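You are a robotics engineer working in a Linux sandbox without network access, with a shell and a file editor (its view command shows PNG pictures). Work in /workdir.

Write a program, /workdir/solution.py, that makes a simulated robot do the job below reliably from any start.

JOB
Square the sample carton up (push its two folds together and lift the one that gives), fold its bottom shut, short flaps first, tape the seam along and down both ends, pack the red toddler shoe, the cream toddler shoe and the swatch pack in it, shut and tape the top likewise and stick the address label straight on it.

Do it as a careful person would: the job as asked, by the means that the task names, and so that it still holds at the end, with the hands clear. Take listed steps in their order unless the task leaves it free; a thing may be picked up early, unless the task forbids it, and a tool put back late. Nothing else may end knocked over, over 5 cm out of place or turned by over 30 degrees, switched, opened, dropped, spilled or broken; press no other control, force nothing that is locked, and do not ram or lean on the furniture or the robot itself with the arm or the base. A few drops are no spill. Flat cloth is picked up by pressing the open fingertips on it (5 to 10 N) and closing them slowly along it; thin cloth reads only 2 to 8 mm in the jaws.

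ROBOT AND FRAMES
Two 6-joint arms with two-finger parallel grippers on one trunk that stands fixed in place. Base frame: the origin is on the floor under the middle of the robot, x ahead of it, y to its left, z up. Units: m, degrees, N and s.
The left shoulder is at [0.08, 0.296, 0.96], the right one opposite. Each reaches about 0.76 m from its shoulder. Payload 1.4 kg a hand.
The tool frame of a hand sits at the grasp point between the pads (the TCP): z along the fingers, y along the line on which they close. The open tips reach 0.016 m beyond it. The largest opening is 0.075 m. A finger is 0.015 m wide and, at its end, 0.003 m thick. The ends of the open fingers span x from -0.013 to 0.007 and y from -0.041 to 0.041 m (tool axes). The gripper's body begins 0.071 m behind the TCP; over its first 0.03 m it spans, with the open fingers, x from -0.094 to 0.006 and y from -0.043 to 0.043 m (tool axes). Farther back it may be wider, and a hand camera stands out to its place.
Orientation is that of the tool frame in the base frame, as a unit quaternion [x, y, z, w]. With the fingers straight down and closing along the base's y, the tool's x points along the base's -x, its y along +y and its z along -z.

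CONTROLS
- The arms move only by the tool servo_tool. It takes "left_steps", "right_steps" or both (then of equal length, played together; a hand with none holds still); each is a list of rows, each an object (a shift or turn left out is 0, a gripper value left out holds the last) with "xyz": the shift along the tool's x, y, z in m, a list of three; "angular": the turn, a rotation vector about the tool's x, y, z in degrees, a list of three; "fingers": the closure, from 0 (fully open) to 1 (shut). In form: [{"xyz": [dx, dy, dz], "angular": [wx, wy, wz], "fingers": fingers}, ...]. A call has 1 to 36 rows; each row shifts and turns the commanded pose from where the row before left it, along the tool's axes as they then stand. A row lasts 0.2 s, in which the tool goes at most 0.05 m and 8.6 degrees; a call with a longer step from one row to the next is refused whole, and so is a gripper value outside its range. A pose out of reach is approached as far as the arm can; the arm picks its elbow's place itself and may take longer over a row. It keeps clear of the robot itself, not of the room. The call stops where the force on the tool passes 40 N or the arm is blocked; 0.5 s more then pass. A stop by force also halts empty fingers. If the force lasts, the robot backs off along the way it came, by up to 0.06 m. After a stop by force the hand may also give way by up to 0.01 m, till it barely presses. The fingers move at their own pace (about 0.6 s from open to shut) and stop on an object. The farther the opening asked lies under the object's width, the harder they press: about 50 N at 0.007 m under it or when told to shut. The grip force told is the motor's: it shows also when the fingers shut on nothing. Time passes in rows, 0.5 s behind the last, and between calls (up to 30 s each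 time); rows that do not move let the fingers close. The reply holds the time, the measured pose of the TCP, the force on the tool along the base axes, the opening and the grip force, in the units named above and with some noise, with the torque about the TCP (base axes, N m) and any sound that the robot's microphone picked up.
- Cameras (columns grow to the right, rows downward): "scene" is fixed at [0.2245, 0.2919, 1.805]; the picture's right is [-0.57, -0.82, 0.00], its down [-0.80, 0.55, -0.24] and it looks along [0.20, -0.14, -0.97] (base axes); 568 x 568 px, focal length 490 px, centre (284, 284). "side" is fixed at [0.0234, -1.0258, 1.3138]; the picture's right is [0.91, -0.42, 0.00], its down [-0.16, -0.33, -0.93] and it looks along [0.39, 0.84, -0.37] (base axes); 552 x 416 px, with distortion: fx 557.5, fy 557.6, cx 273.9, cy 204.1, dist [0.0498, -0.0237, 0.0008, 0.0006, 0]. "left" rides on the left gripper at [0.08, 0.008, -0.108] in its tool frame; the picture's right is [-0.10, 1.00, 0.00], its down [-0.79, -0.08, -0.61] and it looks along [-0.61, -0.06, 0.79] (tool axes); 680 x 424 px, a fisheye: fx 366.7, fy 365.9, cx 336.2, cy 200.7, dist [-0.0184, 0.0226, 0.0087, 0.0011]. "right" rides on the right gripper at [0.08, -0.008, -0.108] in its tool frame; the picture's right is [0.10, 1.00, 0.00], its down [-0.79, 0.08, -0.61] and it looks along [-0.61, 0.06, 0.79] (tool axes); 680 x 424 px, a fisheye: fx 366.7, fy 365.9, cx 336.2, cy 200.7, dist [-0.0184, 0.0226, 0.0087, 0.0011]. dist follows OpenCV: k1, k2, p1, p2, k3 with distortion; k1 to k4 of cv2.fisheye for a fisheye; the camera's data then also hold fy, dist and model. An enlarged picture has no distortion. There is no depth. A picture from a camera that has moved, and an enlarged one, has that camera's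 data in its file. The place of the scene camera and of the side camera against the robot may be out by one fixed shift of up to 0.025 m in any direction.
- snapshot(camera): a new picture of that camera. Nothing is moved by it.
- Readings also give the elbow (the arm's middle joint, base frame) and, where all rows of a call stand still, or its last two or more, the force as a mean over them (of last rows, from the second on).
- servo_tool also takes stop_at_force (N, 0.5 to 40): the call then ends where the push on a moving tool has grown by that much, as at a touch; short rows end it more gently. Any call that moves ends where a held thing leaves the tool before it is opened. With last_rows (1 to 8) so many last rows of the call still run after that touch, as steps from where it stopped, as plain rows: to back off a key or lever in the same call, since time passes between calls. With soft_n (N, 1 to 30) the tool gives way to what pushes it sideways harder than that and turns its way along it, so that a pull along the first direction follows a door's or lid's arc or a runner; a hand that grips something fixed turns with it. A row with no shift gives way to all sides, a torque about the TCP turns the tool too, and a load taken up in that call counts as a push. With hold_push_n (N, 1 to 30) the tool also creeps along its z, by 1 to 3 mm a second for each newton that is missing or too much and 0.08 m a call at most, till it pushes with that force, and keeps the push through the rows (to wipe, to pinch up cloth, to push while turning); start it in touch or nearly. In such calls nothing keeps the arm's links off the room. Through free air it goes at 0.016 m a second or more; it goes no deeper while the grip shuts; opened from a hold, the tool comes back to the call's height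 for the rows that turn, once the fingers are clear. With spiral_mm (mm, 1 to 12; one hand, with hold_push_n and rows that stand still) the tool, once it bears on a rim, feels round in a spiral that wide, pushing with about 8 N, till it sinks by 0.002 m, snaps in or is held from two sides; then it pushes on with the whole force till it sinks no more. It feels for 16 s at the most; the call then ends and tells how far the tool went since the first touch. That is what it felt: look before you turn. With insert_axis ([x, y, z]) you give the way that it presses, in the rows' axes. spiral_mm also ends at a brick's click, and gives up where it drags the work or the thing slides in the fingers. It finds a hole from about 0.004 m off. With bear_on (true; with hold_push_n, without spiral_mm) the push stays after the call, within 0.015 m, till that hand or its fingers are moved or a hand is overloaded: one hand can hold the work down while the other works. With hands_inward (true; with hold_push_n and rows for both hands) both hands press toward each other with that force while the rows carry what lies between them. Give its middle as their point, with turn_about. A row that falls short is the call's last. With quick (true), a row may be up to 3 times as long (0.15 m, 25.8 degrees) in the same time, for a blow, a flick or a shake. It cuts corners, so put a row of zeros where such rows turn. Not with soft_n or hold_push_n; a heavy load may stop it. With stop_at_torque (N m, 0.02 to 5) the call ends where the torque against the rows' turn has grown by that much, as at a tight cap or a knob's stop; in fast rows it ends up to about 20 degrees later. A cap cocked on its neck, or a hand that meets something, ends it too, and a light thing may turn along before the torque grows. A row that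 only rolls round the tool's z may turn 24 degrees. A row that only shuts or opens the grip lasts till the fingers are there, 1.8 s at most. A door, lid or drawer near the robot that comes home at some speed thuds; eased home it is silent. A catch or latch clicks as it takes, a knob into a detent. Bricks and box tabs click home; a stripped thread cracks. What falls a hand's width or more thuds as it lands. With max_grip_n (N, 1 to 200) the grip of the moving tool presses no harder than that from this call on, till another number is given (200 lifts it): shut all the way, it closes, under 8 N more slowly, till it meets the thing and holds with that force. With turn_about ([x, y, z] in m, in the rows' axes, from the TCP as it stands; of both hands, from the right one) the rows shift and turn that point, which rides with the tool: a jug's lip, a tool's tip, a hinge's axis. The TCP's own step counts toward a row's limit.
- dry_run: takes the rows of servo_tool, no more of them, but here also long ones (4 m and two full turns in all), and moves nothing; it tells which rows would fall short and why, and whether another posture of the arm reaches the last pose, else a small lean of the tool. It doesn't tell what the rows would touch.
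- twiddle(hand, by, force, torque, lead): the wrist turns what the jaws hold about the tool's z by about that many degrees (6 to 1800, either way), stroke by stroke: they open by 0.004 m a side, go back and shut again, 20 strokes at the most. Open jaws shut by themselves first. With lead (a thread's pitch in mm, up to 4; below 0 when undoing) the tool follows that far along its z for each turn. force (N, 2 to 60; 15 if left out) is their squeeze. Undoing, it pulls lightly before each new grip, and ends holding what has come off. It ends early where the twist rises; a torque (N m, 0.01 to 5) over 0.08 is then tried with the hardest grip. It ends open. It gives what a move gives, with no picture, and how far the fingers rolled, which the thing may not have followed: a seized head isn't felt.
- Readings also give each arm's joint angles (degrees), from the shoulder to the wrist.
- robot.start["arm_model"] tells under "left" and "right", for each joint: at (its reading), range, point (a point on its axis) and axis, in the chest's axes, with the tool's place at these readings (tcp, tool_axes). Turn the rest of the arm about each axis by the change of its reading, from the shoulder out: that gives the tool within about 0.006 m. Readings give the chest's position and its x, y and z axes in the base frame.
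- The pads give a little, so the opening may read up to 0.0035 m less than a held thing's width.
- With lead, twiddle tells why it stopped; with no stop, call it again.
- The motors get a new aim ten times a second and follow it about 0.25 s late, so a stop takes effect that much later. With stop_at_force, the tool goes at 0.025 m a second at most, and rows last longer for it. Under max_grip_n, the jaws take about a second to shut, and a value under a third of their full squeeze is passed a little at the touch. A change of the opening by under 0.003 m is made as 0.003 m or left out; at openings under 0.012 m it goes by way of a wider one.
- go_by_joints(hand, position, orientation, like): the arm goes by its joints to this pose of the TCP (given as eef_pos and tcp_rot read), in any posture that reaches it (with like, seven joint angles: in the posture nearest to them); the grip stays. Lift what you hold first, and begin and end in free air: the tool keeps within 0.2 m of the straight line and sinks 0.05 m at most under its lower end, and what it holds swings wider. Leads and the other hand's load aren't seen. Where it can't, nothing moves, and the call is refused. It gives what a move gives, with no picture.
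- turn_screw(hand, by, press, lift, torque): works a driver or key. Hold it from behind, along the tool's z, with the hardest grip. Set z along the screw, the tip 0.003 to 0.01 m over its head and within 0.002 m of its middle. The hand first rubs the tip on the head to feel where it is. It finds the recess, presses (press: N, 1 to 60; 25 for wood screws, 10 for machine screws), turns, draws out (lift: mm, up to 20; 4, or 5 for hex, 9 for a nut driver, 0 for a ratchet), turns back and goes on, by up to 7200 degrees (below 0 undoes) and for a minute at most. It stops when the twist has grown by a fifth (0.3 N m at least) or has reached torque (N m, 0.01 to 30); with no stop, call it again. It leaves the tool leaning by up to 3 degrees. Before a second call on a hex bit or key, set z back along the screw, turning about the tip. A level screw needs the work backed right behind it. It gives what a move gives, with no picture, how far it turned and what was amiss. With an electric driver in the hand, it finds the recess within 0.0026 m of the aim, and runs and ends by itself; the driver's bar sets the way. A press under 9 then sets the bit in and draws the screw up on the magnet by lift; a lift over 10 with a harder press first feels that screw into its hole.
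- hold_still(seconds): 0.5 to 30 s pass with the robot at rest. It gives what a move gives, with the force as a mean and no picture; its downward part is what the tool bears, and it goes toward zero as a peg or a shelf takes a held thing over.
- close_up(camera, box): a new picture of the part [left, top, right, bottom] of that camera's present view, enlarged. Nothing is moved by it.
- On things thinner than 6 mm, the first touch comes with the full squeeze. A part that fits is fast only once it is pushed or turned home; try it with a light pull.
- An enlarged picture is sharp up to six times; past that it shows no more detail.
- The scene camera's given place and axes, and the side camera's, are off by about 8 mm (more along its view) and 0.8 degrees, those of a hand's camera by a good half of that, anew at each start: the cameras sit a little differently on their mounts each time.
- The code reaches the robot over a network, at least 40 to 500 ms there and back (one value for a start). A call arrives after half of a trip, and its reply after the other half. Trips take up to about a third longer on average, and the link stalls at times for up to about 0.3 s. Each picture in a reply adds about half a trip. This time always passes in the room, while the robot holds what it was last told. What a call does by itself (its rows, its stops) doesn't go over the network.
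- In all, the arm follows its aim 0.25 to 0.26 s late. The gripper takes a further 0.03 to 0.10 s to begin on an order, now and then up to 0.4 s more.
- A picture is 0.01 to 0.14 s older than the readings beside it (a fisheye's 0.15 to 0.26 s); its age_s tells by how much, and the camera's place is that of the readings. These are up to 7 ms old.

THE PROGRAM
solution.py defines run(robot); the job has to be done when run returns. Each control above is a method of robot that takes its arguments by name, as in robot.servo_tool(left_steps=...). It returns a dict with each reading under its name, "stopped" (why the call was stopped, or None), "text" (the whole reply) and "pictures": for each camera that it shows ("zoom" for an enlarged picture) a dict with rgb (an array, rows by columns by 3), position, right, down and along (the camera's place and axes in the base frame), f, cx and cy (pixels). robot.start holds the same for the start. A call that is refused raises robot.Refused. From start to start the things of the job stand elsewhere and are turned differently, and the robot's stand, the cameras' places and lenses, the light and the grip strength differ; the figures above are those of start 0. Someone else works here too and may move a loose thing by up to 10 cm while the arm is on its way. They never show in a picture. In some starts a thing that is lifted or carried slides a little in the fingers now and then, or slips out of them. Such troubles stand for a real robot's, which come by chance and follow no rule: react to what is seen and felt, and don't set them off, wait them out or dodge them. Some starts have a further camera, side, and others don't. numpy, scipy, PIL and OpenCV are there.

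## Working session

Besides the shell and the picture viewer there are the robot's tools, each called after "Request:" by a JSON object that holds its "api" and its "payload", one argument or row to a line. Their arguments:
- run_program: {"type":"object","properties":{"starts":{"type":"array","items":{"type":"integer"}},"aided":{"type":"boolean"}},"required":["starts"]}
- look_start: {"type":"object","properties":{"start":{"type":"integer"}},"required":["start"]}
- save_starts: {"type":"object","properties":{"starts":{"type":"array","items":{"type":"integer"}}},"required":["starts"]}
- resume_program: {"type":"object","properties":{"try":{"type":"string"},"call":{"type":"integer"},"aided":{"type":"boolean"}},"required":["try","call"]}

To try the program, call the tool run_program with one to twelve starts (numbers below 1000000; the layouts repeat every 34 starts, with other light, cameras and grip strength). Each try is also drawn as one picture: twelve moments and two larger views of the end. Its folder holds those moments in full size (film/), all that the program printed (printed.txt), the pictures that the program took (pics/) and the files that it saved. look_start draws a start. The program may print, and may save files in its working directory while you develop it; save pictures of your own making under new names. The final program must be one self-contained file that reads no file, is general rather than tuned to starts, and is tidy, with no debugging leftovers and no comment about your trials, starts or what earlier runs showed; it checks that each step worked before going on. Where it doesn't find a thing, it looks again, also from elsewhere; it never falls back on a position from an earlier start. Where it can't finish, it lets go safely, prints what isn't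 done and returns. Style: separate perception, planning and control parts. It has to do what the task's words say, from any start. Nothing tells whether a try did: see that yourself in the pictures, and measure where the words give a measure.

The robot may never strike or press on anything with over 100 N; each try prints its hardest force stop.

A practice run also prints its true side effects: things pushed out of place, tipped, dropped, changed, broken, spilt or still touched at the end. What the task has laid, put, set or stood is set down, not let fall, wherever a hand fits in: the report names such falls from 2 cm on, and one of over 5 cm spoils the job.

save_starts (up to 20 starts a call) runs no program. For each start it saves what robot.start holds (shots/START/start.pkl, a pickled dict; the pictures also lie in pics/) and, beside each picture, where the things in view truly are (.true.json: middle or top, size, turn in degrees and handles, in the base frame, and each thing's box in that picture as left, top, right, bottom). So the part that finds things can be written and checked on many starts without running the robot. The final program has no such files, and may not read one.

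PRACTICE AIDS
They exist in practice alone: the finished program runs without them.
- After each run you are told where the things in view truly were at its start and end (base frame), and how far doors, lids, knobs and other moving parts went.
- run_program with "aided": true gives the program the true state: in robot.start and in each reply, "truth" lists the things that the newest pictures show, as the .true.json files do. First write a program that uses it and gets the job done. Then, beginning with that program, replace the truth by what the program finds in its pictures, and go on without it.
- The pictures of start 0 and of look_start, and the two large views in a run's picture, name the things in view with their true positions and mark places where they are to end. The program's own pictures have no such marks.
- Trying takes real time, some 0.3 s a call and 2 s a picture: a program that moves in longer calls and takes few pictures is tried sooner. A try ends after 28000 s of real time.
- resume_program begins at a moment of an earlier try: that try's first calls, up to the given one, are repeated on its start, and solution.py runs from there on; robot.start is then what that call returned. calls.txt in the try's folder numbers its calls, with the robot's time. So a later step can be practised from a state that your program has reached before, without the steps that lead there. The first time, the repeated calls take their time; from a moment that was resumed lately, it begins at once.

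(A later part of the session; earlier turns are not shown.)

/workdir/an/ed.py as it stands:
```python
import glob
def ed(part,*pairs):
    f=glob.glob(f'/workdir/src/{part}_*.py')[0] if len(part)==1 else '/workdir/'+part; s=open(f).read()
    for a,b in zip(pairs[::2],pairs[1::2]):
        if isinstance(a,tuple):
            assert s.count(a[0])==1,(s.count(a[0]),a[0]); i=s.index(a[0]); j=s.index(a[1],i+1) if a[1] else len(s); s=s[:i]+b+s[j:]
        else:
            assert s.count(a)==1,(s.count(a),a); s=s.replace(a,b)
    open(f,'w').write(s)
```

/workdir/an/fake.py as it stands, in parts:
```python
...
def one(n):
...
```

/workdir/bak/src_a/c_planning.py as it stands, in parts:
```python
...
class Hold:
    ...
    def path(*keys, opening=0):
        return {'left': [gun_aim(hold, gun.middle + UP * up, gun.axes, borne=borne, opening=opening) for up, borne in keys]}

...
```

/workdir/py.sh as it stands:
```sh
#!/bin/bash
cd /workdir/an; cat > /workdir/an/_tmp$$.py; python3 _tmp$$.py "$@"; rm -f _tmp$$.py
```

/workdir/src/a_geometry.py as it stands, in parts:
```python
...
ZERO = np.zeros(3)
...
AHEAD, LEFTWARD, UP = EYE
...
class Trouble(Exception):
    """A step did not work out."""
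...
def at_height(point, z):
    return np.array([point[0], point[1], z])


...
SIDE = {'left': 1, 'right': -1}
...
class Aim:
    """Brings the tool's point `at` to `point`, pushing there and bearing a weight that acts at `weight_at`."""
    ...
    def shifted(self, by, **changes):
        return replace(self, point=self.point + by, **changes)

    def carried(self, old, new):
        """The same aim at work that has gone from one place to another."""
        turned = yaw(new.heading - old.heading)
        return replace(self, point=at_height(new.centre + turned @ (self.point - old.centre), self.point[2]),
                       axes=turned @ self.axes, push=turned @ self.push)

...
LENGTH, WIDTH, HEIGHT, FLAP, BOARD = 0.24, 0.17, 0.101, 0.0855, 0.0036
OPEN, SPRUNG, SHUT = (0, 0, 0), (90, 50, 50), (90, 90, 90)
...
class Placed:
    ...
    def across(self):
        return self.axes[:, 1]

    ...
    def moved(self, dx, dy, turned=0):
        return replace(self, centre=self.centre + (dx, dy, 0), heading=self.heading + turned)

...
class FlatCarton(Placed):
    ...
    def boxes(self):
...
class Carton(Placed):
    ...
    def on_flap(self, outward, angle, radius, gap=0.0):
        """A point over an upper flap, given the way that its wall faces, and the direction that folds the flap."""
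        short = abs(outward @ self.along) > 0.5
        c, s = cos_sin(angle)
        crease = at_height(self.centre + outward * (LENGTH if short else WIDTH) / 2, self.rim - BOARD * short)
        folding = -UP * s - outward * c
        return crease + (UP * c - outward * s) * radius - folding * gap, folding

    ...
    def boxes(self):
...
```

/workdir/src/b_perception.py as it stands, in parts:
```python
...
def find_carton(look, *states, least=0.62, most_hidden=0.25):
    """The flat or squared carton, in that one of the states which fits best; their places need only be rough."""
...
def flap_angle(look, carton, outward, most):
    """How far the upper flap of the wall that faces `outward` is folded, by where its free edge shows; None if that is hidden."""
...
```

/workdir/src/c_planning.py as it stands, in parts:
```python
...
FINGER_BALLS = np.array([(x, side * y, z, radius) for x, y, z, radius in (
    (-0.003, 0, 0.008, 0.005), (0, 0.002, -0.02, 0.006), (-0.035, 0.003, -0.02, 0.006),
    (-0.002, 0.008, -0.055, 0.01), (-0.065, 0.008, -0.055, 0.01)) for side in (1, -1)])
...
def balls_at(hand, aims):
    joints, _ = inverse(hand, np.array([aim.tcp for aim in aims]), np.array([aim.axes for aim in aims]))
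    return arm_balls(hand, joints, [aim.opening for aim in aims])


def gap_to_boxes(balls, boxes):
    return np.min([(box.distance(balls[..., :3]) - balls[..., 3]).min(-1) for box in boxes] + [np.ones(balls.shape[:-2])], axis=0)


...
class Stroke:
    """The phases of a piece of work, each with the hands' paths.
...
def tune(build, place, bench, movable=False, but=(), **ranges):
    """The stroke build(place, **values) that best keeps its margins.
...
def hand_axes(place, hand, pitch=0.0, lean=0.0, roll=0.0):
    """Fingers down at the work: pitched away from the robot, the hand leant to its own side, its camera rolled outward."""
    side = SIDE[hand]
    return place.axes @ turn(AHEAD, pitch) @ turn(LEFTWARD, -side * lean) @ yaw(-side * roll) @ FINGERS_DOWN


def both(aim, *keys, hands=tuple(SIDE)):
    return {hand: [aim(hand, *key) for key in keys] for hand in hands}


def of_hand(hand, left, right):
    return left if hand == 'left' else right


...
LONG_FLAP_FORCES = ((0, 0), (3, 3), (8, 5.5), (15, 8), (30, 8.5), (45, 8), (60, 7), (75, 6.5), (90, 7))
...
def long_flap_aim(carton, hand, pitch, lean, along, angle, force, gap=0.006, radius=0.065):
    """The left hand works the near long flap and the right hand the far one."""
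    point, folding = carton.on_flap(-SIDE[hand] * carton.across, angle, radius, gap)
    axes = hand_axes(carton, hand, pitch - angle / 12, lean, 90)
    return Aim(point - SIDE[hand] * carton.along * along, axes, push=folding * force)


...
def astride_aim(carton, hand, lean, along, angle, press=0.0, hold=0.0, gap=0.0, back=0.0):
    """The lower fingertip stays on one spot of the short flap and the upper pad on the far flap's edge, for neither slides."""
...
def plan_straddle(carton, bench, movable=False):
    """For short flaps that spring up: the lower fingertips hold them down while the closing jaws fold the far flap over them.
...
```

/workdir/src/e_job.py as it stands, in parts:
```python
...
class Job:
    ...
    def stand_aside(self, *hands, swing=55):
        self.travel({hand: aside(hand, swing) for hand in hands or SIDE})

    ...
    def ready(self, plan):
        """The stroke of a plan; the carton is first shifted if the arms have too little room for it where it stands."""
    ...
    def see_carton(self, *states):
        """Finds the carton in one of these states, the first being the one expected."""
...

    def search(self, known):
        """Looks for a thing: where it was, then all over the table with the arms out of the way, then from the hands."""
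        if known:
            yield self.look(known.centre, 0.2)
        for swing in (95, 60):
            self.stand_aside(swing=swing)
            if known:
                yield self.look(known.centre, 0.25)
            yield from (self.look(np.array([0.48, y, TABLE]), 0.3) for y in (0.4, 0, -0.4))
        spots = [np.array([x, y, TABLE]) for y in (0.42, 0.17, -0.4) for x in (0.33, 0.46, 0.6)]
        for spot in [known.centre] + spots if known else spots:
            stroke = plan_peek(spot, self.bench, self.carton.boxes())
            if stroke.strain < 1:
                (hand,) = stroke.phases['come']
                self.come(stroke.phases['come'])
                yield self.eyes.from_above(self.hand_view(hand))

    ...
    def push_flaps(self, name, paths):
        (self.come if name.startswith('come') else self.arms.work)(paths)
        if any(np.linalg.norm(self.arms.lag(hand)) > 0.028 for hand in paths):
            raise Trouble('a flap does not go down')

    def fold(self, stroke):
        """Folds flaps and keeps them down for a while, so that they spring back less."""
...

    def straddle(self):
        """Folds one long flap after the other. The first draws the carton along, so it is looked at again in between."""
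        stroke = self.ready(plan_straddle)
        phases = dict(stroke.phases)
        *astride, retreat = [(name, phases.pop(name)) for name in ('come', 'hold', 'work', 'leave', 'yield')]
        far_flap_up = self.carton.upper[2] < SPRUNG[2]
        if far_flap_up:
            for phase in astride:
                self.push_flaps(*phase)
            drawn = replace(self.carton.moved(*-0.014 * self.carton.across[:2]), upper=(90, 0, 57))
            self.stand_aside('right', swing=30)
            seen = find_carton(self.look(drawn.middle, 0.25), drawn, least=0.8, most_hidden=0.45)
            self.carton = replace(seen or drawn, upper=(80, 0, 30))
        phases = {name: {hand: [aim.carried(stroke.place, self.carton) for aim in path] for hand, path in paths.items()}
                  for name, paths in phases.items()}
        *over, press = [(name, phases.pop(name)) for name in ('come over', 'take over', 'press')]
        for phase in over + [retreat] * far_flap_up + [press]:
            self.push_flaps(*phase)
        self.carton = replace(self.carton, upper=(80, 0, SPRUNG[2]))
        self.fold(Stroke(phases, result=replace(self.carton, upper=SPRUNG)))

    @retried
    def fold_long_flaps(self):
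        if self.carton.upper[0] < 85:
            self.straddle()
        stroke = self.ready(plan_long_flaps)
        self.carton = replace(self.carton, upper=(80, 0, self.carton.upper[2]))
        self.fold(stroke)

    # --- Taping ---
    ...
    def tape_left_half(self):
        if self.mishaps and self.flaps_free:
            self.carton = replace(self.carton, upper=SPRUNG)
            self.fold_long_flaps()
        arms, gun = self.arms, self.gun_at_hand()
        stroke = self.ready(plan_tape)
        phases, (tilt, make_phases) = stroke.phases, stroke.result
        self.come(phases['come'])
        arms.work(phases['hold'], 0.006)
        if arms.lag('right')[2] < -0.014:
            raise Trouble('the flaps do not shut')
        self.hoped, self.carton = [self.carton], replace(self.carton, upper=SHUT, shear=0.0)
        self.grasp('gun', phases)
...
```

```bash
cd /workdir && sed -n 446,684p src/c_planning.py; sed -n 200,280p src/b_perception.py
```

```text
OUTER_CORNER = np.array([0.005, 0, 0.016])
LONG_FLAP_FORCES = ((0, 0), (3, 3), (8, 5.5), (15, 8), (30, 8.5), (45, 8), (60, 7), (75, 6.5), (90, 7))


def plan_bend(carton, bench):
    """The outer fingers' pads, which do not skid, bend the short flaps in between the long ones; that squares and stiffens the tube."""
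    def build(carton, left_pitch, right_pitch, across):
        def aim(hand, angle, force, gap=BOARD, up=0.0):
            point, folding = carton.on_flap(-SIDE[hand] * carton.along, angle, 0.058, gap)
            axes = hand_axes(carton, hand, of_hand(hand, left_pitch, right_pitch), 6 + angle / 4)
            return Aim(point + carton.across * (across + SIDE[hand] * 0.0012 * carton.shear) + UP * up, axes, 0.04, folding * force,
                       np.array([-0.003, SIDE[hand] * 0.02, 0.016]))

        phases = {'come': both(aim, (0, 0, 0.022, 0.06), (0, 0, 0.018)),
                  'work': both(aim, *[(angle, min(angle / 8, 4)) for angle in range(0, 91, 15)]),
                  'ease': both(aim, (75, 1), (55, 0)),
                  'go': both(aim, (50, 0, BOARD, 0.065))}
        return Stroke(phases, replace(carton, upper=(170, 0, 0)).boxes(), 0, 0.004, result=replace(carton, upper=(48, 0, 0), shear=0.0))

    return tune(build, carton, bench, left_pitch=(0, 8, 30), right_pitch=(0, 8, 30), across=(-0.035, -0.015, 0.01))


def plan_short_flaps(carton, bench, bend, backing=None, movable=False):
    """Each hand folds the short flap at its end by `bend` degrees, unless it is `backing` its wall against the other hand.
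    Two fingertips at each end keep the tube square meanwhile."""
    def build(carton, left_pitch, right_pitch, lean, across, radius):
        def aim(hand, angle, force, gap=0.004, out=0):
            if hand == backing:
                angle, force, out = 0, 0.7 * force * max(cos_sin(angle)[0], 0), -0.015 - radius
            point, folding = carton.on_flap(-SIDE[hand] * carton.along, angle, radius + out, gap)
            leaning = np.interp(angle, (0, 90, 135, 160), (42, lean, 15, 8))
            axes = hand_axes(carton, hand, of_hand(hand, left_pitch, right_pitch), leaning, 90)
            return Aim(point + carton.across * across, axes, 0.055, folding * force, OUTER_CORNER)

        rest = 0.6 * bend
        phases = {'come': both(aim, (0, 0, 0.055, 0.005), (0, 0, 0.025)),
                  'work': both(aim, *[(angle, min(angle / 15, 3 + angle / 100)) for angle in np.linspace(0, bend, 9)]),
                  'ease': both(aim, (0.85 * bend, 3), (0.7 * bend, 1), (0.55 * bend, 0)),
                  'go': both(aim, (0.55 * bend, 0, 0.04, -0.015), (25, 0, 0.05, 0.025))}
        return Stroke(phases, replace(carton, upper=(170, 0, 0)).boxes(), result=replace(carton, upper=(rest, 0, 0)))

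    return tune(build, carton, bench, movable, left_pitch=(0, 2, 30), right_pitch=(0, 2, 30), lean=(22, 26, 36),
                across=(-0.02, 0, 0.025), radius=(0.054, 0.06, 0.063))


def long_flap_aim(carton, hand, pitch, lean, along, angle, force, gap=0.006, radius=0.065):
    """The left hand works the near long flap and the right hand the far one."""
    point, folding = carton.on_flap(-SIDE[hand] * carton.across, angle, radius, gap)
    axes = hand_axes(carton, hand, pitch - angle / 12, lean, 90)
    return Aim(point - SIDE[hand] * carton.along * along, axes, push=folding * force)


def plan_long_flaps(carton, bench, movable=False):
    """Both long flaps are folded at once, from where they rest, over short flaps that stay down."""
    def build(carton, left_pitch, right_pitch, left_lean, right_lean, along):
        def aim(hand, angle, force, *key):
            rest = carton.upper[of_hand(hand, 1, 2)]
            force = np.clip(0.17 * (angle - rest), 0, force) if rest else force
            return long_flap_aim(carton, hand, *of_hand(hand, (left_pitch, left_lean), (right_pitch, right_lean)), along, angle, force, *key)

        phases = {'come': both(aim, (0, 0, 0.03, 0.1), (0, 0, 0.025, 0.062)),
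                  'work': both(aim, *LONG_FLAP_FORCES),
                  'ease': both(aim, (75, 2), (50, 0), (30, 0)),
                  'go': both(aim, (20, 0, 0.01, 0.085))}
        return Stroke(phases, result=replace(carton, upper=SPRUNG))

    return tune(build, carton, bench, movable, left_pitch=(10, 30, 40), right_pitch=(0, 12, 28, 2), left_lean=(30, 42, 50),
                right_lean=(25, 42, 50), along=(0, 0, 0.012, 2))


def astride_aim(carton, hand, lean, along, angle, press=0.0, hold=0.0, gap=0.0, back=0.0):
    """The lower fingertip stays on one spot of the short flap and the upper pad on the far flap's edge, for neither slides."""
    depth = 0.0565
    tip = carton.spot(0, WIDTH / 2 - 0.0355, carton.rim - 0.003)
    edge, folding = carton.on_flap(carton.across, angle, FLAP, 0)
    span = math.sqrt(np.sum((edge - tip) ** 2) - depth ** 2)
    pitch = heading_of(((edge - tip)[2], (tip - edge) @ carton.across)) + heading_of((depth, span))
    axes, down = hand_axes(carton, hand, pitch, lean, 90), turn(carton.along, pitch) @ -UP
    opening = min(span - 0.002 + gap, FULL_OPENING)
    upper = LEFTWARD * np.sign(axes[2, 1]) * opening / 2
    push = -UP * np.interp(angle, (30, 60), (6, 4.5)) - carton.across * np.interp(angle, (0, 10, 18, 32), (0, 1.6, 1.6, 0.3))
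    return Aim(edge - folding * gap - SIDE[hand] * carton.along * along - axes[:, 2] * back, axes, opening, push * press,
               OUTER_CORNER + upper - axes.T @ down * depth, -hold, OUTER_CORNER - upper)


def plan_straddle(carton, bench, movable=False):
    """For short flaps that spring up: the lower fingertips hold them down while the closing jaws fold the far flap over them.
    Then the right hand keeps that flap down, and the left one folds the near flap."""
    def build(carton, last, lean, along, left_pitch, right_pitch, left_lean, right_lean):
        def astride(hand, *key):
            return astride_aim(carton, hand, lean, along, *key)

        def away(hand):
            out = astride(hand, last, 0, 0, 0.008, 0.075)
            return [astride(hand, last, 0, 0, 0.008, 0.004), out, out.shifted(UP * 0.05)]

        def aim(hand, *key):
            return long_flap_aim(carton, hand, *of_hand(hand, (left_pitch, left_lean, -0.005), (right_pitch, right_lean, 0.035)), *key)

        def bear(angle, force, against=ZERO):
            return replace(aim('right', angle, 0, 0.006, 0.06), push=-UP * force - 0.6 * at_height(against, 0))

        near = [aim('left', *key) for key in LONG_FLAP_FORCES]
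        phases = {'come': both(astride, (0, 0, 0, 0.025, 0.095), (0, 0, 0, 0.018, 0.055)),
                  'hold': both(astride, (0, 0, 0, 0.008, 0.025), (0, 0, 4, 0.003)),
                  'work': both(astride, *[(angle, min(angle / 10, 1), 4) for angle in np.linspace(0, last, 12)]),
                  'leave': {'left': [astride('left', last, 1.9, 4)], 'right': away('right')},
                  'come over': {'right': [bear(50, 0).shifted(UP * up) for up in (0.05, 0.02)]},
                  'take over': {'right': [bear(last, 0), bear(last + 3, 10)]},
                  'yield': {'left': away('left')},
                  'press': {'right': [bear(75, 11), bear(90, 18)]},
                  'come round': {'left': [aim('left', 0, 0, 0.03, 0.1), aim('left', 0, 0, 0.025, 0.062)]},
                  'fold': {'left': near, 'right': [bear(90, 18, aim.push) for aim in near]},
                  'ease': both(aim, (90, 6), (75, 2), (50, 0), (30, 0)),
                  'go': both(aim, (20, 0, 0.01, 0.085))}
        bodies = np.array([balls_at(hand, path[-1:])[0, len(FINGER_BALLS):] for hand, path in phases['work'].items()])
        sweep = [box for angle in (30, 50, 70) for box in replace(carton, upper=(90, angle, 90)).boxes() if box.centre[2] > carton.top]
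        bearer = balls_at('right', phases['press']['right'][-1:])
        return Stroke(phases, gaps=[*gap_to_boxes(bodies, carton.boxes()) + 0.008, *gap_to_boxes(bearer, sweep)],
                      result=replace(carton, upper=SPRUNG))

    return tune(build, carton, bench, movable, last=(54, 58, 59, 2), lean=(36, 44, 54), along=(0.072, 0.08, 0.088),
                left_pitch=(10, 30, 40), right_pitch=(0, 12, 30), left_lean=(30, 42, 50), right_lean=(25, 42, 50))


# --- Taping ---

@dataclass(frozen=True)
class Hold:
    """Where the middle and the axes of a held thing lie in the tool's frame."""
    middle: np.ndarray
    axes: np.ndarray

    @staticmethod
    def at(point, tilt):
        """The hold of a tool that grips this point of the thing from above, its fingers tilted toward the thing's x."""
        tool = turn(LEFTWARD, -tilt) @ np.diag([-1.0, 1, -1])
        return Hold(-tool.T @ point, tool.T)

    def balls(self, balls):
        balls = np.array(balls, float)
        return np.column_stack([self.middle + balls[:, :3] @ self.axes.T, balls[:, 3]])

    def aim(self, point, axes, of=ZERO, **more):
        """The aim that brings the thing's point `of` there and gives the thing these axes."""
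        return Aim(point, axes @ self.axes.T, at=self.middle + self.axes @ of, **more)


GUN_GRIP = np.array([-0.056, Gun.HANDLE[1], -0.002])
GUN_BALLS = [(*Gun.ROLL, 0.06), (*Gun.ROLLER + (0, 0, 0.016), 0.014), (*Gun.ROLLER - (0, 0, 0.016), 0.014),
             (0.105, -0.025, 0, 0.032), (-0.14, Gun.HANDLE[1], 0, 0.02), (-0.1, Gun.HANDLE[1], 0, 0.02)]


def gun_aim(tilt, point, axes, of=ZERO, borne=1.0, **more):
    hold = Hold.at(GUN_GRIP, tilt)
    return hold.aim(point, axes, of, weight=Gun.WEIGHT * borne, weight_at=hold.middle + hold.axes @ Gun.WEIGHT_AT, **more)


def gun_phases(gun, tilt):
    def aim(up, borne=0.0, opening=0.055):
        return gun_aim(tilt, gun.middle + UP * up, gun.axes, borne=borne, opening=opening)

    return {'reach': {'left': [aim(0.1), aim(0.05)]}, 'grasp': {'left': [aim(0)]}, 'lift': {'left': [aim(0.014, 1, 0), aim(0.07, 1, 0)]}}


def plan_right_gun(gun, bench, work, home):
    """A fallen gun is drawn up by its handle's end, swivelling in the jaws, and laid down on its proper side close to its home."""
    tail, length = np.array([-0.122, Gun.HANDLE[1], -0.002]), 0.275

    def build(gun, flip, first, raised, landing, last, ahead, goal_x, goal_y, goal_turn):
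        after, other_flip = home.moved(goal_x, goal_y, goal_turn), flip + 180 * isinstance(gun, OverturnedGun)

        def aim(gun, flip, tilt, ahead, up, borne=0.0, opening=0.0):
            axes = yaw(gun.heading) @ turn(LEFTWARD, -tilt) @ yaw(flip) @ np.diag([-1.0, 1, -1])
            return Aim(gun.middle + gun.axes @ tail + gun.along * ahead + UP * up, axes, opening, at=ZERO, weight=Gun.WEIGHT * borne)

        upright = length - Gun.MID_HEIGHT
        phases = {'reach': [aim(gun, flip, first, 0, up, 0, 0.055) for up in (0.1, 0.05)],
                  'grasp': [aim(gun, flip, first, 0, 0, 0, 0.055)],
                  'lift': [aim(gun, flip, first, 0, 0.03, 0.5), aim(gun, flip, raised, ahead, upright + 0.02, 1)],
                  'over': [aim(after, other_flip, landing, 0.15, upright + 0.02, 1)],
                  'lay': [aim(after, other_flip, landing + (last - landing) * share, ahead, up, 0.4) for share, ahead, up in (
                      (0, 0.15, upright - 0.005), (0.2, 0.09, upright - 0.012), (0.4, 0.02, upright - 0.035), (1, 0, 0.02), (1, 0, 0))],
                  'go': [aim(after, other_flip, last, 0, up, 0, 0.055) for up in (0, 0.1)]}
        outline = edge_points(after.boxes(), 2)
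        room = [box.distance(outline).min() for box in bench.boxes('gun') + work]
        load = [(*phases['over'][0].axes.T @ -UP * depth, radius) for depth, radius in ((0.15, 0.07), (0.24, 0.04))]
        return Stroke({name: {'left': path} for name, path in phases.items()}, work, 0, load=np.array(load), result=after,
                      gaps=[min(room), after.centre[0] - np.polyval(bench.edge, after.centre[1]) - 0.08])

    tilts = {name: (-45, 10, 45) for name in ('first', 'raised', 'landing', 'last')}
    return cheapest(tune(partial(build, flip=flip), gun, bench, but=['gun'], ahead=(0, 0.12, 0.2), goal_x=(-0.1, 0, 0.05),
                         goal_y=(-0.05, 0, 0.05), goal_turn=(-30, 0, 30), **tilts) for flip in (0, 180))


def tape_phases(carton, tilt, top_angle, leg_angle, lean, along):
    """The right hand holds the flaps down; the roller runs from past the seam's middle to the left end and down the wall."""
    out = -carton.along

    def holder(up, opening, force, against=0):
        return Aim(carton.spot(along, 0, carton.top + up), hand_axes(carton, 'right', 0, lean, 90), opening, out * against - UP * force)

    def roller(run, up, angle, push=ZERO):
        c, s = cos_sin(angle)
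        head, side = -UP * c - out * s, UP * s - out * c
        return gun_aim(tilt, carton.spot(-run, 0, carton.top + up), np.column_stack([head, side, np.cross(head, side)]), Gun.ROLLER, push=push)

    radius = Gun.ROLLER_RADIUS
    wall = LENGTH / 2 + BOARD + radius
    return {'come': {'right': [holder(0.09, FULL_OPENING, 0), holder(0.055, FULL_OPENING, 0)]},
            'hold': {'right': [holder(0.03, FULL_OPENING, 0), holder(0.015, 0.064, 7), holder(0.002, 0.056, 15)]},
            'over': {'left': [roller(0.03, 0.07, top_angle + 4), roller(-0.02, 0.035, top_angle)]},
            'press': {'left': [roller(-0.02, radius, top_angle), roller(-0.02, radius, top_angle, -UP * 10)]},
            'seam': {'left': [roller(0.045, radius, top_angle, -UP * 10)]},
            'end': {'left': [roller(0.112, radius, top_angle, -UP * 10)]},
            'round': {'left': [roller(0.112, radius + 0.002, top_angle), roller(wall + 0.012, radius + 0.002, leg_angle),
                               roller(wall + 0.012, -0.01, leg_angle), roller(wall, -0.01, leg_angle)]},
            'lean': {'left': [roller(wall, -0.01, leg_angle, -out * 8)], 'right': [holder(0.002, 0.056, 17, 5)]},
            'leg': {'left': [roller(wall, -depth, leg_angle, -out * 8) for depth in (0.023, 0.036, 0.049, 0.062)]},
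            'ease': {'left': [roller(wall, -0.062, leg_angle)], 'right': [holder(0.002, 0.056, 15)]},
            'cut': {'left': [roller(wall + 0.02, -0.06, leg_angle), roller(0.26, -0.04, leg_angle + 6)]},
            'go': {'left': [roller(0.25, 0.03, leg_angle + 8)]},
            'release': {'right': [holder(0.002, 0.056, 0), holder(0.05, 0.056, 0)]}}


def plan_tape(carton, bench, movable=False):
    """Its result is the fingers' tilt on the gun, and the maker of the taping phases for any tilt."""
    def build(carton, tilt, **values):
        maker = partial(tape_phases, carton, **values)
        *taping, release = maker(tilt).items()
        phases = dict([*taping, *gun_phases(bench.things['gun'], tilt).items(), release])
        return Stroke(phases, replace(carton, upper=SHUT).boxes(), load=Hold.at(GUN_GRIP, tilt).balls(GUN_BALLS), result=(tilt, maker))

    return tune(build, carton, bench, movable, ['gun'], tilt=(18, 21, 38, 2), top_angle=(42, 62, 76), leg_angle=(45, 62, 76),
                lean=(20, 38, 48), along=(0.07, 0.085, 0.1))


# --- Packing ---



def find_carton(look, *states, least=0.62, most_hidden=0.25):
    """The flat or squared carton, in that one of the states which fits best; their places need only be rough."""
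    colour = look.card if isinstance(states[0], FlatCarton) else look.brown
    walled_in = look.clean(filled(look.clean(colour, gaps=0.005)), 0.02)
    mask = look.clean(look.clean(colour | walled_in, gaps=0.001), 0.002, 0.005)
    mask = np.any([part for part, *_ in look.patches(mask, TABLE, 0.003)] or [mask], axis=0)
    bulk = next(blobs(look.clean(next(blobs(mask), mask), 0.03)), None)
    if bulk is None:
        return None

    def middle(image):
        return look.view.on_level(np.argwhere(image).mean(0)[::-1], TABLE + 0.1) if image.any() else ZERO

    def limp(state):
        return isinstance(state, Carton) and state.lower == OPEN and state.upper != SHUT

    def fit(start):
        def varied(x):
            return replace(nudged(start, x), shear=start.shear + x[3]) if limp(start) else nudged(start, x)

        x, agreement = look.fit(mask, lambda x: varied(x).boxes(), 3 + limp(start))
        covered = look.view.silhouette(varied(x).boxes())
        likely = (agreement > least and look.hidden[filled(covered)].mean() < most_hidden
                  and (mask | look.dark | look.reddish)[covered & ~look.hidden].mean() > 0.88 and top_agrees(look, varied(x)))
        return agreement * likely, varied(x)

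    def centred(state):
        return state.moved(*(middle(bulk) - middle(filled(look.view.silhouette(state.boxes()))))[:2])

    fits = [fit(state) for state in states]
    starts = [centred(state) for state in states]
    starts += [centred(replace(state, shear=shear)) for state in states if limp(state) for shear in (0, -25) if abs(shear - state.shear) > 12]
    for turned in (0, 15, -15, 35, -35, 60, -60, 90):
        if max(agreement for agreement, _ in fits) > (0.85 if abs(turned) < 30 else 0):
            break
        fits += [fit(start.moved(0, 0, turned)) for start in starts if abs(turned) < 40 or not (limp(start) and start.lying)]
    agreement, carton = max(fits, key=lambda found: found[0])
    globals()['AGR'] = agreement
    return carton if agreement else None


def top_agrees(look, carton):
    """With one end shut, a lying carton has nearly the outline of a standing one; its top is plain, theirs taped or hollow."""
    if isinstance(carton, FlatCarton) or {carton.upper, carton.lower} != {OPEN, SHUT}:
        return True
    z = TABLE + (WIDTH + 2 * BOARD if carton.lying else HEIGHT + FLAP)
    spots = [carton.spot(along, across, z) for along in np.linspace(-0.11, 0.11, 23) for across in np.linspace(-0.075, 0.04, 6)]
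    darker, brighter = np.percentile(look.at(look.bright, spots)[look.at(look.hidden, spots) < 0.5], (15, 85))
    shaded, has_tape = darker < 0.45 * brighter, np.mean(taped(look, carton, z)) > 0.4
    if carton.lying:
        return not shaded and not has_tape
    return has_tape or carton.upper == OPEN


def taped(look, carton, z):
    """For each twelfth of the carton's middle line, from left to right: whether its colour differs from the card's beside it."""
    def colour(along, offsets):
        points = [carton.spot(along + step, offset, z) for step in (-0.003, 0, 0.003) for offset in offsets]
        return np.median([look.at(look.red, points), look.at(look.yellow, points)], axis=1)

    return [np.linalg.norm(colour(along, (-0.014, -0.008, 0.008, 0.014)) - colour(along, (-0.04, -0.034, 0.034, 0.04))) > 0.05
            for along in (np.arange(12) - 5.5) * LENGTH / 12]


def flap_angle(look, carton, outward, most):
    """How far the upper flap of the wall that faces `outward` is folded, by where its free edge shows; None if that is hidden."""
    run = np.cross(outward, UP)
    spread = np.linspace(-0.46, 0.46, 23)[:, None] * run * (LENGTH if abs(run @ carton.along) > 0.5 else WIDTH)
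    contrasts = {}
    for angle in range(14, most):
        edge = carton.on_flap(outward, angle, FLAP)[0] + spread
        edge = edge[look.at(look.hidden, edge) < 0.5]
        if len(edge) < 12:
            return None
        sides = [look.at(look.bright, edge + outward * step) for step in (-0.002, 0.002)]
        contrasts[angle] = np.median(np.abs(np.log(sides[0] / sides[1])))
    return max(contrasts, key=contrasts.get) if max(contrasts.values()) > 0.15 else 0
```

```bash
cd /workdir && cp -r src bak/src_c12a && ./py.sh <<'E'
from ed import ed
ed('c', ('def long_flap_aim', 'def astride_aim'), '''def long_flap_aim(carton, hand, pitch, lean, along, angle, force, gap=0.006, radius=0.065):
    """The left hand works the near long flap and the right hand the far one."""
    point, folding = carton.on_flap(-SIDE[hand] * carton.across, angle, radius, gap)
    axes = hand_axes(carton, hand, pitch - angle / 12, lean, 90)
    rest = carton.upper[of_hand(hand, 1, 2)]
    force = np.clip(0.17 * (angle - rest), 0, force) if rest else force
    return Aim(point - SIDE[hand] * carton.along * along, axes, push=folding * force)


def plan_long_flaps(carton, bench, movable=False):
    """Both long flaps are folded at once, over short flaps that stay down."""
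    def build(carton, left_pitch, right_pitch, left_lean, right_lean, along):
        def aim(hand, *key):
            return long_flap_aim(carton, hand, *of_hand(hand, (left_pitch, left_lean), (right_pitch, right_lean)), along, *key)

        phases = {'come': both(aim, (0, 0, 0.03, 0.1), (0, 0, 0.025, 0.062)),
                  'work': both(aim, *LONG_FLAP_FORCES),
                  'ease': both(aim, (75, 2), (50, 0), (30, 0)),
                  'go': both(aim, (20, 0, 0.01, 0.085))}
        return Stroke(phases, result=replace(carton, upper=SPRUNG))

    return tune(build, carton, bench, movable, along=(0, 0, 0.012, 2), **{**LONG_FLAP_POSTURES, 'right_pitch': (0, 12, 28, 2)})


def second_flap_stroke(carton, left_pitch, right_pitch, left_lean, right_lean):
    """One hand bears on the long flap that is further down, which keeps the carton still while the other hand folds the second."""
    _, near, far = carton.upper
    (bearer, folder), first = ('left', 'right') if near > far else ('right', 'left'), max(near, far)

    def aim(hand, *key):
        posture = of_hand(hand, (left_pitch, left_lean), (right_pitch, right_lean))
        return long_flap_aim(carton, hand, *posture, 0.035 if hand == bearer else -0.005, *key)

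    def bear(angle, force, against=ZERO):
        return replace(aim(bearer, angle, 0, 0.006, 0.06), push=-UP * force - 0.6 * at_height(against, 0))

    folding = [aim(folder, *key) for key in LONG_FLAP_FORCES]
    phases = {'come over': {bearer: [bear(first - 8, 0).shifted(UP * up) for up in (0.05, 0.02)]},
              'take over': {bearer: [bear(first, 0), bear(61, 10)]},
              'press': {bearer: [bear(75, 11), bear(90, 18)]},
              'come round': {folder: [aim(folder, 0, 0, 0.03, 0.1), aim(folder, 0, 0, 0.025, 0.062)]},
              'fold': {folder: folding, bearer: [bear(90, 18, aim.push) for aim in folding]},
              'ease': both(aim, (90, 6), (75, 2), (50, 0), (30, 0)),
              'go': both(aim, (20, 0, 0.01, 0.085))}
    sweep = [box for angle in (30, 50, 70) for box in replace(carton, upper=(90, *of_hand(folder, (angle, 90), (90, angle)))).boxes()
             if box.centre[2] > carton.top]
    return Stroke(phases, gaps=gap_to_boxes(balls_at(bearer, phases['press'][bearer][-1:]), sweep), result=replace(carton, upper=SPRUNG))


def plan_second_flap(carton, bench, movable=False):
    return tune(second_flap_stroke, carton, bench, movable, **LONG_FLAP_POSTURES)


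''', ('def plan_straddle', '# --- Taping'), '''def plan_straddle(carton, bench, movable=False):
    """For short flaps that spring up: the lower fingertips hold them down while the closing jaws fold the far flap over them.
    Then the right hand takes that flap over, and the left one folds the near flap."""
    def build(carton, last, lean, along, **postures):
        def astride(hand, *key):
            return astride_aim(carton, hand, lean, along, *key)

        def away(hand):
            out = astride(hand, last, 0, 0, 0.008, 0.075)
            return [astride(hand, last, 0, 0, 0.008, 0.004), out, out.shifted(UP * 0.05)]

        second = second_flap_stroke(replace(carton, upper=(90, 0, last)), **postures)
        phases = {'come': both(astride, (0, 0, 0, 0.025, 0.095), (0, 0, 0, 0.018, 0.055)),
                  'hold': both(astride, (0, 0, 0, 0.008, 0.025), (0, 0, 4, 0.003)),
                  'work': both(astride, *[(angle, min(angle / 10, 1), 4) for angle in np.linspace(0, last, 12)]),
                  'leave': {'left': [astride('left', last, 1.9, 4)], 'right': away('right')},
                  **{name: second.phases.pop(name) for name in ('come over', 'take over')},
                  'yield': {'left': away('left')},
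                  **second.phases}
        bodies = np.array([balls_at(hand, path[-1:])[0, len(FINGER_BALLS):] for hand, path in phases['work'].items()])
        return replace(second, phases=phases, gaps=[*gap_to_boxes(bodies, carton.boxes()) + 0.008, *second.gaps])

    return tune(build, carton, bench, movable, last=(54, 58, 59, 2), lean=(36, 44, 54), along=(0.072, 0.08, 0.088), **LONG_FLAP_POSTURES)


''', '''(75, 6.5), (90, 7))
''', '''(75, 6.5), (90, 7))
LONG_FLAP_POSTURES = {'left_pitch': (10, 30, 40), 'right_pitch': (0, 12, 30), 'left_lean': (30, 42, 50), 'right_lean': (25, 42, 50)}
''')
ed('e', ('    def straddle(self)', '    # --- Taping'), '''    def straddle(self):
        """Folds one long flap after the other. The first draws the carton along, so it is looked at again in between."""
        stroke = self.ready(plan_straddle)
        phases = stroke.phases
        for name in ('come', 'hold', 'work', 'leave'):
            self.push_flaps(name, phases.pop(name))
        drawn = replace(self.carton.moved(*-0.014 * self.carton.across[:2]), upper=(LOOSE, 0, 57))
        self.stand_aside('right', swing=30)
        self.carton = find_carton(self.look(drawn.middle, 0.25), drawn, least=0.8, most_hidden=0.45) or drawn
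        for name in set(phases) - {'yield'}:
            phases[name] = {hand: [aim.carried(stroke.place, self.carton) for aim in path] for hand, path in phases[name].items()}
        self.fold(Stroke(phases, result=replace(self.carton, upper=SPRUNG)))

    @retried
    def fold_long_flaps(self):
        if (self.mishaps or any(self.carton.upper[1:])) and self.long_flaps_down():
            return
        short, *long = self.carton.upper
        self.carton = replace(self.carton, upper=(min(short, LOOSE), *long))
        if max(long) > 28:
            self.fold(self.ready(plan_second_flap))
        elif short > LOOSE:
            self.fold(self.ready(plan_long_flaps))
        else:
            self.straddle()
        if not self.long_flaps_down():
            raise Trouble('a long flap stands up again')

''', '''        if self.mishaps and self.flaps_free:
            self.carton = replace(self.carton, upper=SPRUNG)
            self.fold_long_flaps()
''', '''        if self.mishaps and self.flaps_free:
            self.carton = replace(self.carton, upper=SPRUNG)
            self.fold_long_flaps()
''', '''    def search(self, known):''', '''    def long_flaps_down(self):
        """Measures how far the long flaps are folded; tells if a hand that comes from above will shut them."""
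        for swing in (None, 60, 95):
            if swing:
                self.stand_aside(swing=swing)
            look = self.look(self.carton.middle, 0.25)
            angles = [flap_angle(look, self.carton, way) for way in (-1, 1)]
            if None not in angles:
                carton = replace(self.carton, upper=(self.carton.upper[0], *angles))
                self.carton = find_carton(look, carton, least=0.86) or carton
                return min(angles) > 40
        raise Trouble('the flaps are not to be seen')

    def search(self, known):''')
E
cat an/fl.py; grep -n "find_carton\|look" an/fake.py
```

```text
from see import *
def st(run):
    out=[]; L=load(run); c0=L[0][1].get('call',0)
    for name,call,get,args,fo,t in looks(run):
        if name!='carton' or not isinstance(fo,Carton) or fo.upper[1] or fo.upper[0]<55: continue
        T=names(L[call-c0][2]['truth']); e='bottom' if fo.lower==OPEN else 'top'; lk=get()
        for sg in (-1,1):
            tr=[T[n]['now'] for n in (f'left {e} flap',f'right {e} flap') if n in T and (T[n]['pivot']-fo.centre)@fo.along*sg>0]
            if tr: out.append('%d>%s'%(tr[0],flap_angle(lk,fo,fo.along*sg,115 if e=='bottom' else 85)))
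    return run[1:3]+run[9:]+' '+' '.join(out[:10])
pmap(st,[d.split('/')[-2] for d in sorted(glob.glob(f'/workdir/runs/{sys.argv[1]}_start*/see.pkl'))])
21:    j.see_carton=sc; j.see_thing=lambda n,*a:j.bench.things[n]; j.look=lambda *a:None; m.find_label_over_carton=lambda l,e:e; j.hand_view=lambda h:None; m.is_background=lambda v:False; m.find_carton=lambda *a,**k:None; m.taped=lambda *a:[True]*12; j.holds=lambda *a:True
```

```bash
cd /workdir && ./py.sh <<'E'
from ed import ed
ed('e', ('    def long_flaps_down(self)', '    def search(self'), '''    def long_flap_angles(self):
        for swing in (None, 60, 95):
            if swing:
                self.stand_aside(swing=swing)
            look = self.look(self.carton.middle, 0.25)
            angles = [flap_angle(look, self.carton, way * self.carton.across) for way in (-1, 1)]
            if None not in angles:
                return angles
        raise Trouble('the flaps are not to be seen')

''', ('''    @retried
    def fold_long_flaps(self)''', '    # --- Taping'), '''    @retried
    def fold_long_flaps(self):
        """Till both stay so far down that a hand from above will shut them."""
        short, *long = self.carton.upper
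        if self.mishaps or any(long):
            long = self.long_flap_angles()
            self.see_carton(replace(self.carton, upper=(short, *long)))
        if min(long) > FLAP_DOWN:
            return
        if max(long) > FLAP_BEGUN:
            self.fold(self.ready(plan_second_flap))
        elif short < 85 or self.mishaps:
            self.straddle()
        else:
            self.fold(self.ready(plan_long_flaps))
        if min(self.long_flap_angles()) <= FLAP_DOWN:
            raise Trouble('a long flap stands up again')

''', 'upper=(LOOSE, 0, 57)', 'upper=(90, 0, 57)', '''        if self.mishaps and self.flaps_free:
            self.carton = replace(self.carton, upper=SPRUNG)
            self.fold_long_flaps()
''', '''        if self.mishaps and self.flaps_free and any(self.long_flap_angles()):
            self.fold_long_flaps()
''', 'GUN_DROOP = 5', 'FLAP_BEGUN, FLAP_DOWN = 28, 40\nGUN_DROOP = 5')
ed('b', ('def flap_angle', '        edge = carton.on_flap'), '''def flap_angle(look, carton, outward):
    """How far the upper long flap on the side `outward` is folded, by where its free edge shows: 0 if none does, None if it is hidden."""
    spread = np.linspace(-0.46, 0.46, 23)[:, None] * carton.along * LENGTH
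    contrasts = {}
    for angle in range(14, 66):
''')
E
cat an/fake.py
```

```text
"""dry check of the job with an ideal robot and ideal sight"""
from pl import *
import pl as PL
m=src('a','b','c','d','e'); from scipy.spatial.transform import Rotation as Rot
def one(n):
    flat,bench=layout(n); cv=lambda o:getattr(m,type(o).__name__)(o.centre,o.heading); out=[]
    class Fake:
        class Refused(Exception): pass
        def __init__(s): s.start=pickle.load(open(f'/workdir/shots/{n}/start.pkl','rb')); s.r=dict(s.start,text='heard rip',stopped=None); s.calls=0
        def servo_tool(s,**kw):
            for h in SIDE:
                p=np.array(s.r[h+'_eef_pos']); R=Rot.from_quat(s.r[h+'_tcp_rot'])
                for row in kw.get(h+'_steps',[]):
                    p=p+R.apply(row.get('xyz',[0,0,0])); R=R*Rot.from_rotvec(np.radians(row.get('angular',[0,0,0])))
                    if 'fingers' in row: s.r[h+'_grip_width']=(1-row['fingers'])*.075 or {25:.04,200:.02}.get(kw.get('max_grip_n'),0)
                s.r[h+'_eef_pos']=p; s.r[h+'_tcp_rot']=R.as_quat(); s.r[h+'_joint angles']=np.insert(inverse(h,p,R.as_matrix())[0],2,0)
            s.calls+=1; s.r['time']+=.8+.2*len(kw.get('left_steps') or kw['right_steps']); return dict(s.r)
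        def hold_still(s,seconds): s.r['time']+=seconds; return dict(s.r)
    r=Fake(); m.JOINT_FRICTION=m.JOINT_FRICTION*0; m.JOINT_STIFFNESS=m.JOINT_STIFFNESS*0+1e3; j=m.Job(r)
    def sc(e,*a): j.carton=e
    j.see_carton=sc; j.see_thing=lambda n,*a:j.bench.things[n]; j.look=lambda *a:None; m.find_label_over_carton=lambda l,e:e; j.hand_view=lambda h:None; m.is_background=lambda v:False; m.find_carton=lambda *a,**k:None; m.taped=lambda *a:[True]*12; j.holds=lambda *a:True
    fr=M.find_route; hd=m.Job.handle
    def h2(s):
        if s.strain>1.1: out.append('[handle %.1f]'%s.strain)
        if 'squeeze' in s.phases and s.result.lying==j.carton.lying:
            w=np.r_[(s.result.centre-j.carton.centre)[:2],s.result.heading-j.carton.heading]; g=np.min([j.bench.room_for(j.carton.moved(*w*k)) for k in np.linspace(0,1,9)],0)
            if g[0]<-.02 or g[1]<-.003: out.append('[room %d %d]'%tuple(g*1000))
        hd(j,s)
    j.handle=h2
    def r2(p):
        s=m.Job.ready(j,p)
        if s.strain>1: out.append('[strain %.1f]'%s.strain)
        return s
    j.ready=r2
    def fr2(*a):
        w=fr(*a)
        if w[1]>.003: out.append('[route %s %d]'%(a[0][0],w[1]*1000))
        z=forward(a[0],w[0])[0][:,2]
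        if len(a[4]) and z.max()>max(z[0],z[-1])+.07: out.append('[high %s %.2f]'%(j.held.name[:3],z.max()))
        return w
    m.find_route=fr2
    j.stand_aside(swing=70)
    for a in m.SIGHTS: j.come(m.plan_sight(cv(flat),j.bench,*a).phases['come'])
    j.stand_aside(swing=95); j.carton=cv(flat); j.bench=m.Bench(bench.edge,{k:cv(v) for k,v in bench.things.items()}); t0=time.time()
    for i,(name,step) in list(enumerate(j.steps()))[1:]:
        out.append('%d:'%i)
        try: step()
        except m.Trouble as e: out.append('TROUBLE %s'%e); break
    out=[o for o,p in zip(out,out[1:]+[':']) if not(o[-1]==p[-1]==':')]
    return '%d cpu %d calls %d t %d '%(n,time.time()-t0,r.calls,r.r['time'])+' '.join(out)
pmap(one,[int(a) for a in sys.argv[1:]] or range(34))
```

```bash
cd /workdir && cat an/ck.py; cat v.sh; grep -n -A14 "^43[0-9] " runs/056_start93/trace.txt | cut -c1-170 | head -40
```

```text
from pl import *
import pickle
class _Any:
    def __init__(s,*a,**k): pass
def ck(run,call):
    class U(pickle.Unpickler):
        def persistent_load(s,i): return None if i=='robot' else getattr(M,i,None) or type(i,(_Any,),{})
    return U(open(f'/workdir/runs/{run}/ck{call}.pkl','rb')).load()[1]
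BN=['tip']*2+['fing']*8+['palm']*6+['wr1','wr2','stalk','cam']+['motor','fend','f8','f6','f4','bulge','elb','u1','u2','u3','u4']
def nearest(b,boxes):
    d=np.min([x.distance(b[:,:3])-b[:,3] for x in boxes],0); o={}
    for n,v in zip(BN,d): o[n]=min(o.get(n,999),round(v*1000))
    return {k:v for k,v in o.items() if v<25}
#!/bin/bash
# v.sh RUN START STEP [exclude regex] : compact trace of one step
sed -n "/=== $3 /,/=== $(($3+1)) /p" /workdir/runs/$1_start$2/trace.txt | grep -Ev "pic |settle|follow|come\.|===${4:+|$4}" | sed -E 's/ b:[-0-9,]*//g; s/ +[0-9]+s / /; s/ t-?[0-9]+ w[0-9]+//; s/fold\.//; s/ +/ /g; s/ 79[123]\]/]/; s/tape_left_half/T/; s/lay_strip/L/; s/take2\.//' | awk '{k=""; if(match($0,/ c\[[^]]*\] h-?[0-9]*/)){k=substr($0,RSTART,RLENGTH); if(k==p) $0=substr($0,1,RSTART-1) substr($0,RSTART+RLENGTH); p=k} if(match($0,/ t:[-0-9,]*/)){k=substr($0,RSTART,RLENGTH); if(k==q) $0=substr($0,1,RSTART-1) substr($0,RSTART+RLENGTH); q=k} print}' | cut -c1-${W:-100}
493:430 1151s lay_strip.END.EASE       l[4 -8 13] r[-2 -2 0]f15 c[416 -150 792] h-115 t89 w90 b:-,89,90,90 t:90,90,90,90 H[-58 17 26] 
494:431 1154s lay_strip.END.CUT        l[1 -6 1] c[416 -150 792] h-115 t89 w90 b:-,89,90,90 t:90,90,90,90 H[-59 19 30] snap
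495:432 1156s lay_strip.END.GO         l[-1 -3 7] c[416 -150 792] h-115 t89 w90 b:-,89,90,90 t:90,90,90,90 H[-57 16 28] 
496:433 1163s follow.travel.come       l[2 3 -2] c[416 -151 792] h-115 t89 w90 b:-,89,90,- t:90,90,90,90 H[-52 10 22] 
497:434 1165s come.put_back            l[1 0 -2] c[416 -150 792] h-115 t89 w90 b:89,89,-,- t:90,90,90,90 H[-50 8 22] 
498:435 1168s put_back                 l[1 1 -2] c[416 -150 792] h-115 t89 w90 b:89,89,-,- t:90,90,90,90 H[-53 9 21] 
499:436 grip left 0.055 -> 0.0547 ('red tape gun', True, 'in tool', '[-52 10 21]', 'at', '[502 63 769]', -10.0, 0)
500:437 1173s release                  l[10 -9 9] c[416 -151 792] h-115 t89 w90 b:-,89,90,- t:90,90,90,90  
501:438 1176s tape_left_half.RELEASE   r[1 -4 -3] c[416 -150 792] h-115 t89 w90 b:89,89,-,- t:90,90,90,90  
502-   pic 439 close_up scene
503-   SEE carton 0.2s [419 -151] -115.8 err [3 0] 0.1  
504-   pic 440 close_up scene
505-441 1180s follow.travel.come       l[11 -6 7] r[-2 1 -1] c[416 -150 792] h-115 t89 w90 b:89,89,-,- t:90,90,90,90  
506-442 1182s come.handle              l[15 -5 13] r[3 -1 2] c[416 -150 792] h-115 t89 w90 b:89,89,-,- t:90,90,90,90  
507-443 1183s settle.come.handle       l[13 -9 14] r[-1 1 -1] c[416 -150 792] h-115 t89 w90 b:89,89,-,- t:90,90,90,90  
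508-444 1184s settle.come.handle       l[18 -8 22] c[416 -150 792] h-115 t90 w90 b:89,89,-,90 t:90,90,-,90  
509-!! Trying again: a hand does not get to its place.
510-445 1187s draw_back.let_go.turn_round l[13 -8 22] r[-1 0 -2] c[416 -150 792] h-115 t89 w90 b:89,89,-,- t:90,90,90,90  
511-446 1194s follow.travel.stand_aside l[4 -1 -6] r[2 0 1] b:-,-,-,- t:-,90,-,-  
512-   pic 447 close_up scene
513-   SEE carton 0.1s [419 -151] -115.9   
514-448 1202s follow.travel.come       l[0 1 6] r[0 0 -1] c[416 -150 792] h-115 t89 w90 b:89,89,-,- t:90,90,90,90  
515-449 1204s come.handle              l[4 -6 11] r[1 1 3] c[416 -150 792] h-115 t89 w90 b:89,89,-,90 t:90,90,90,90  
```

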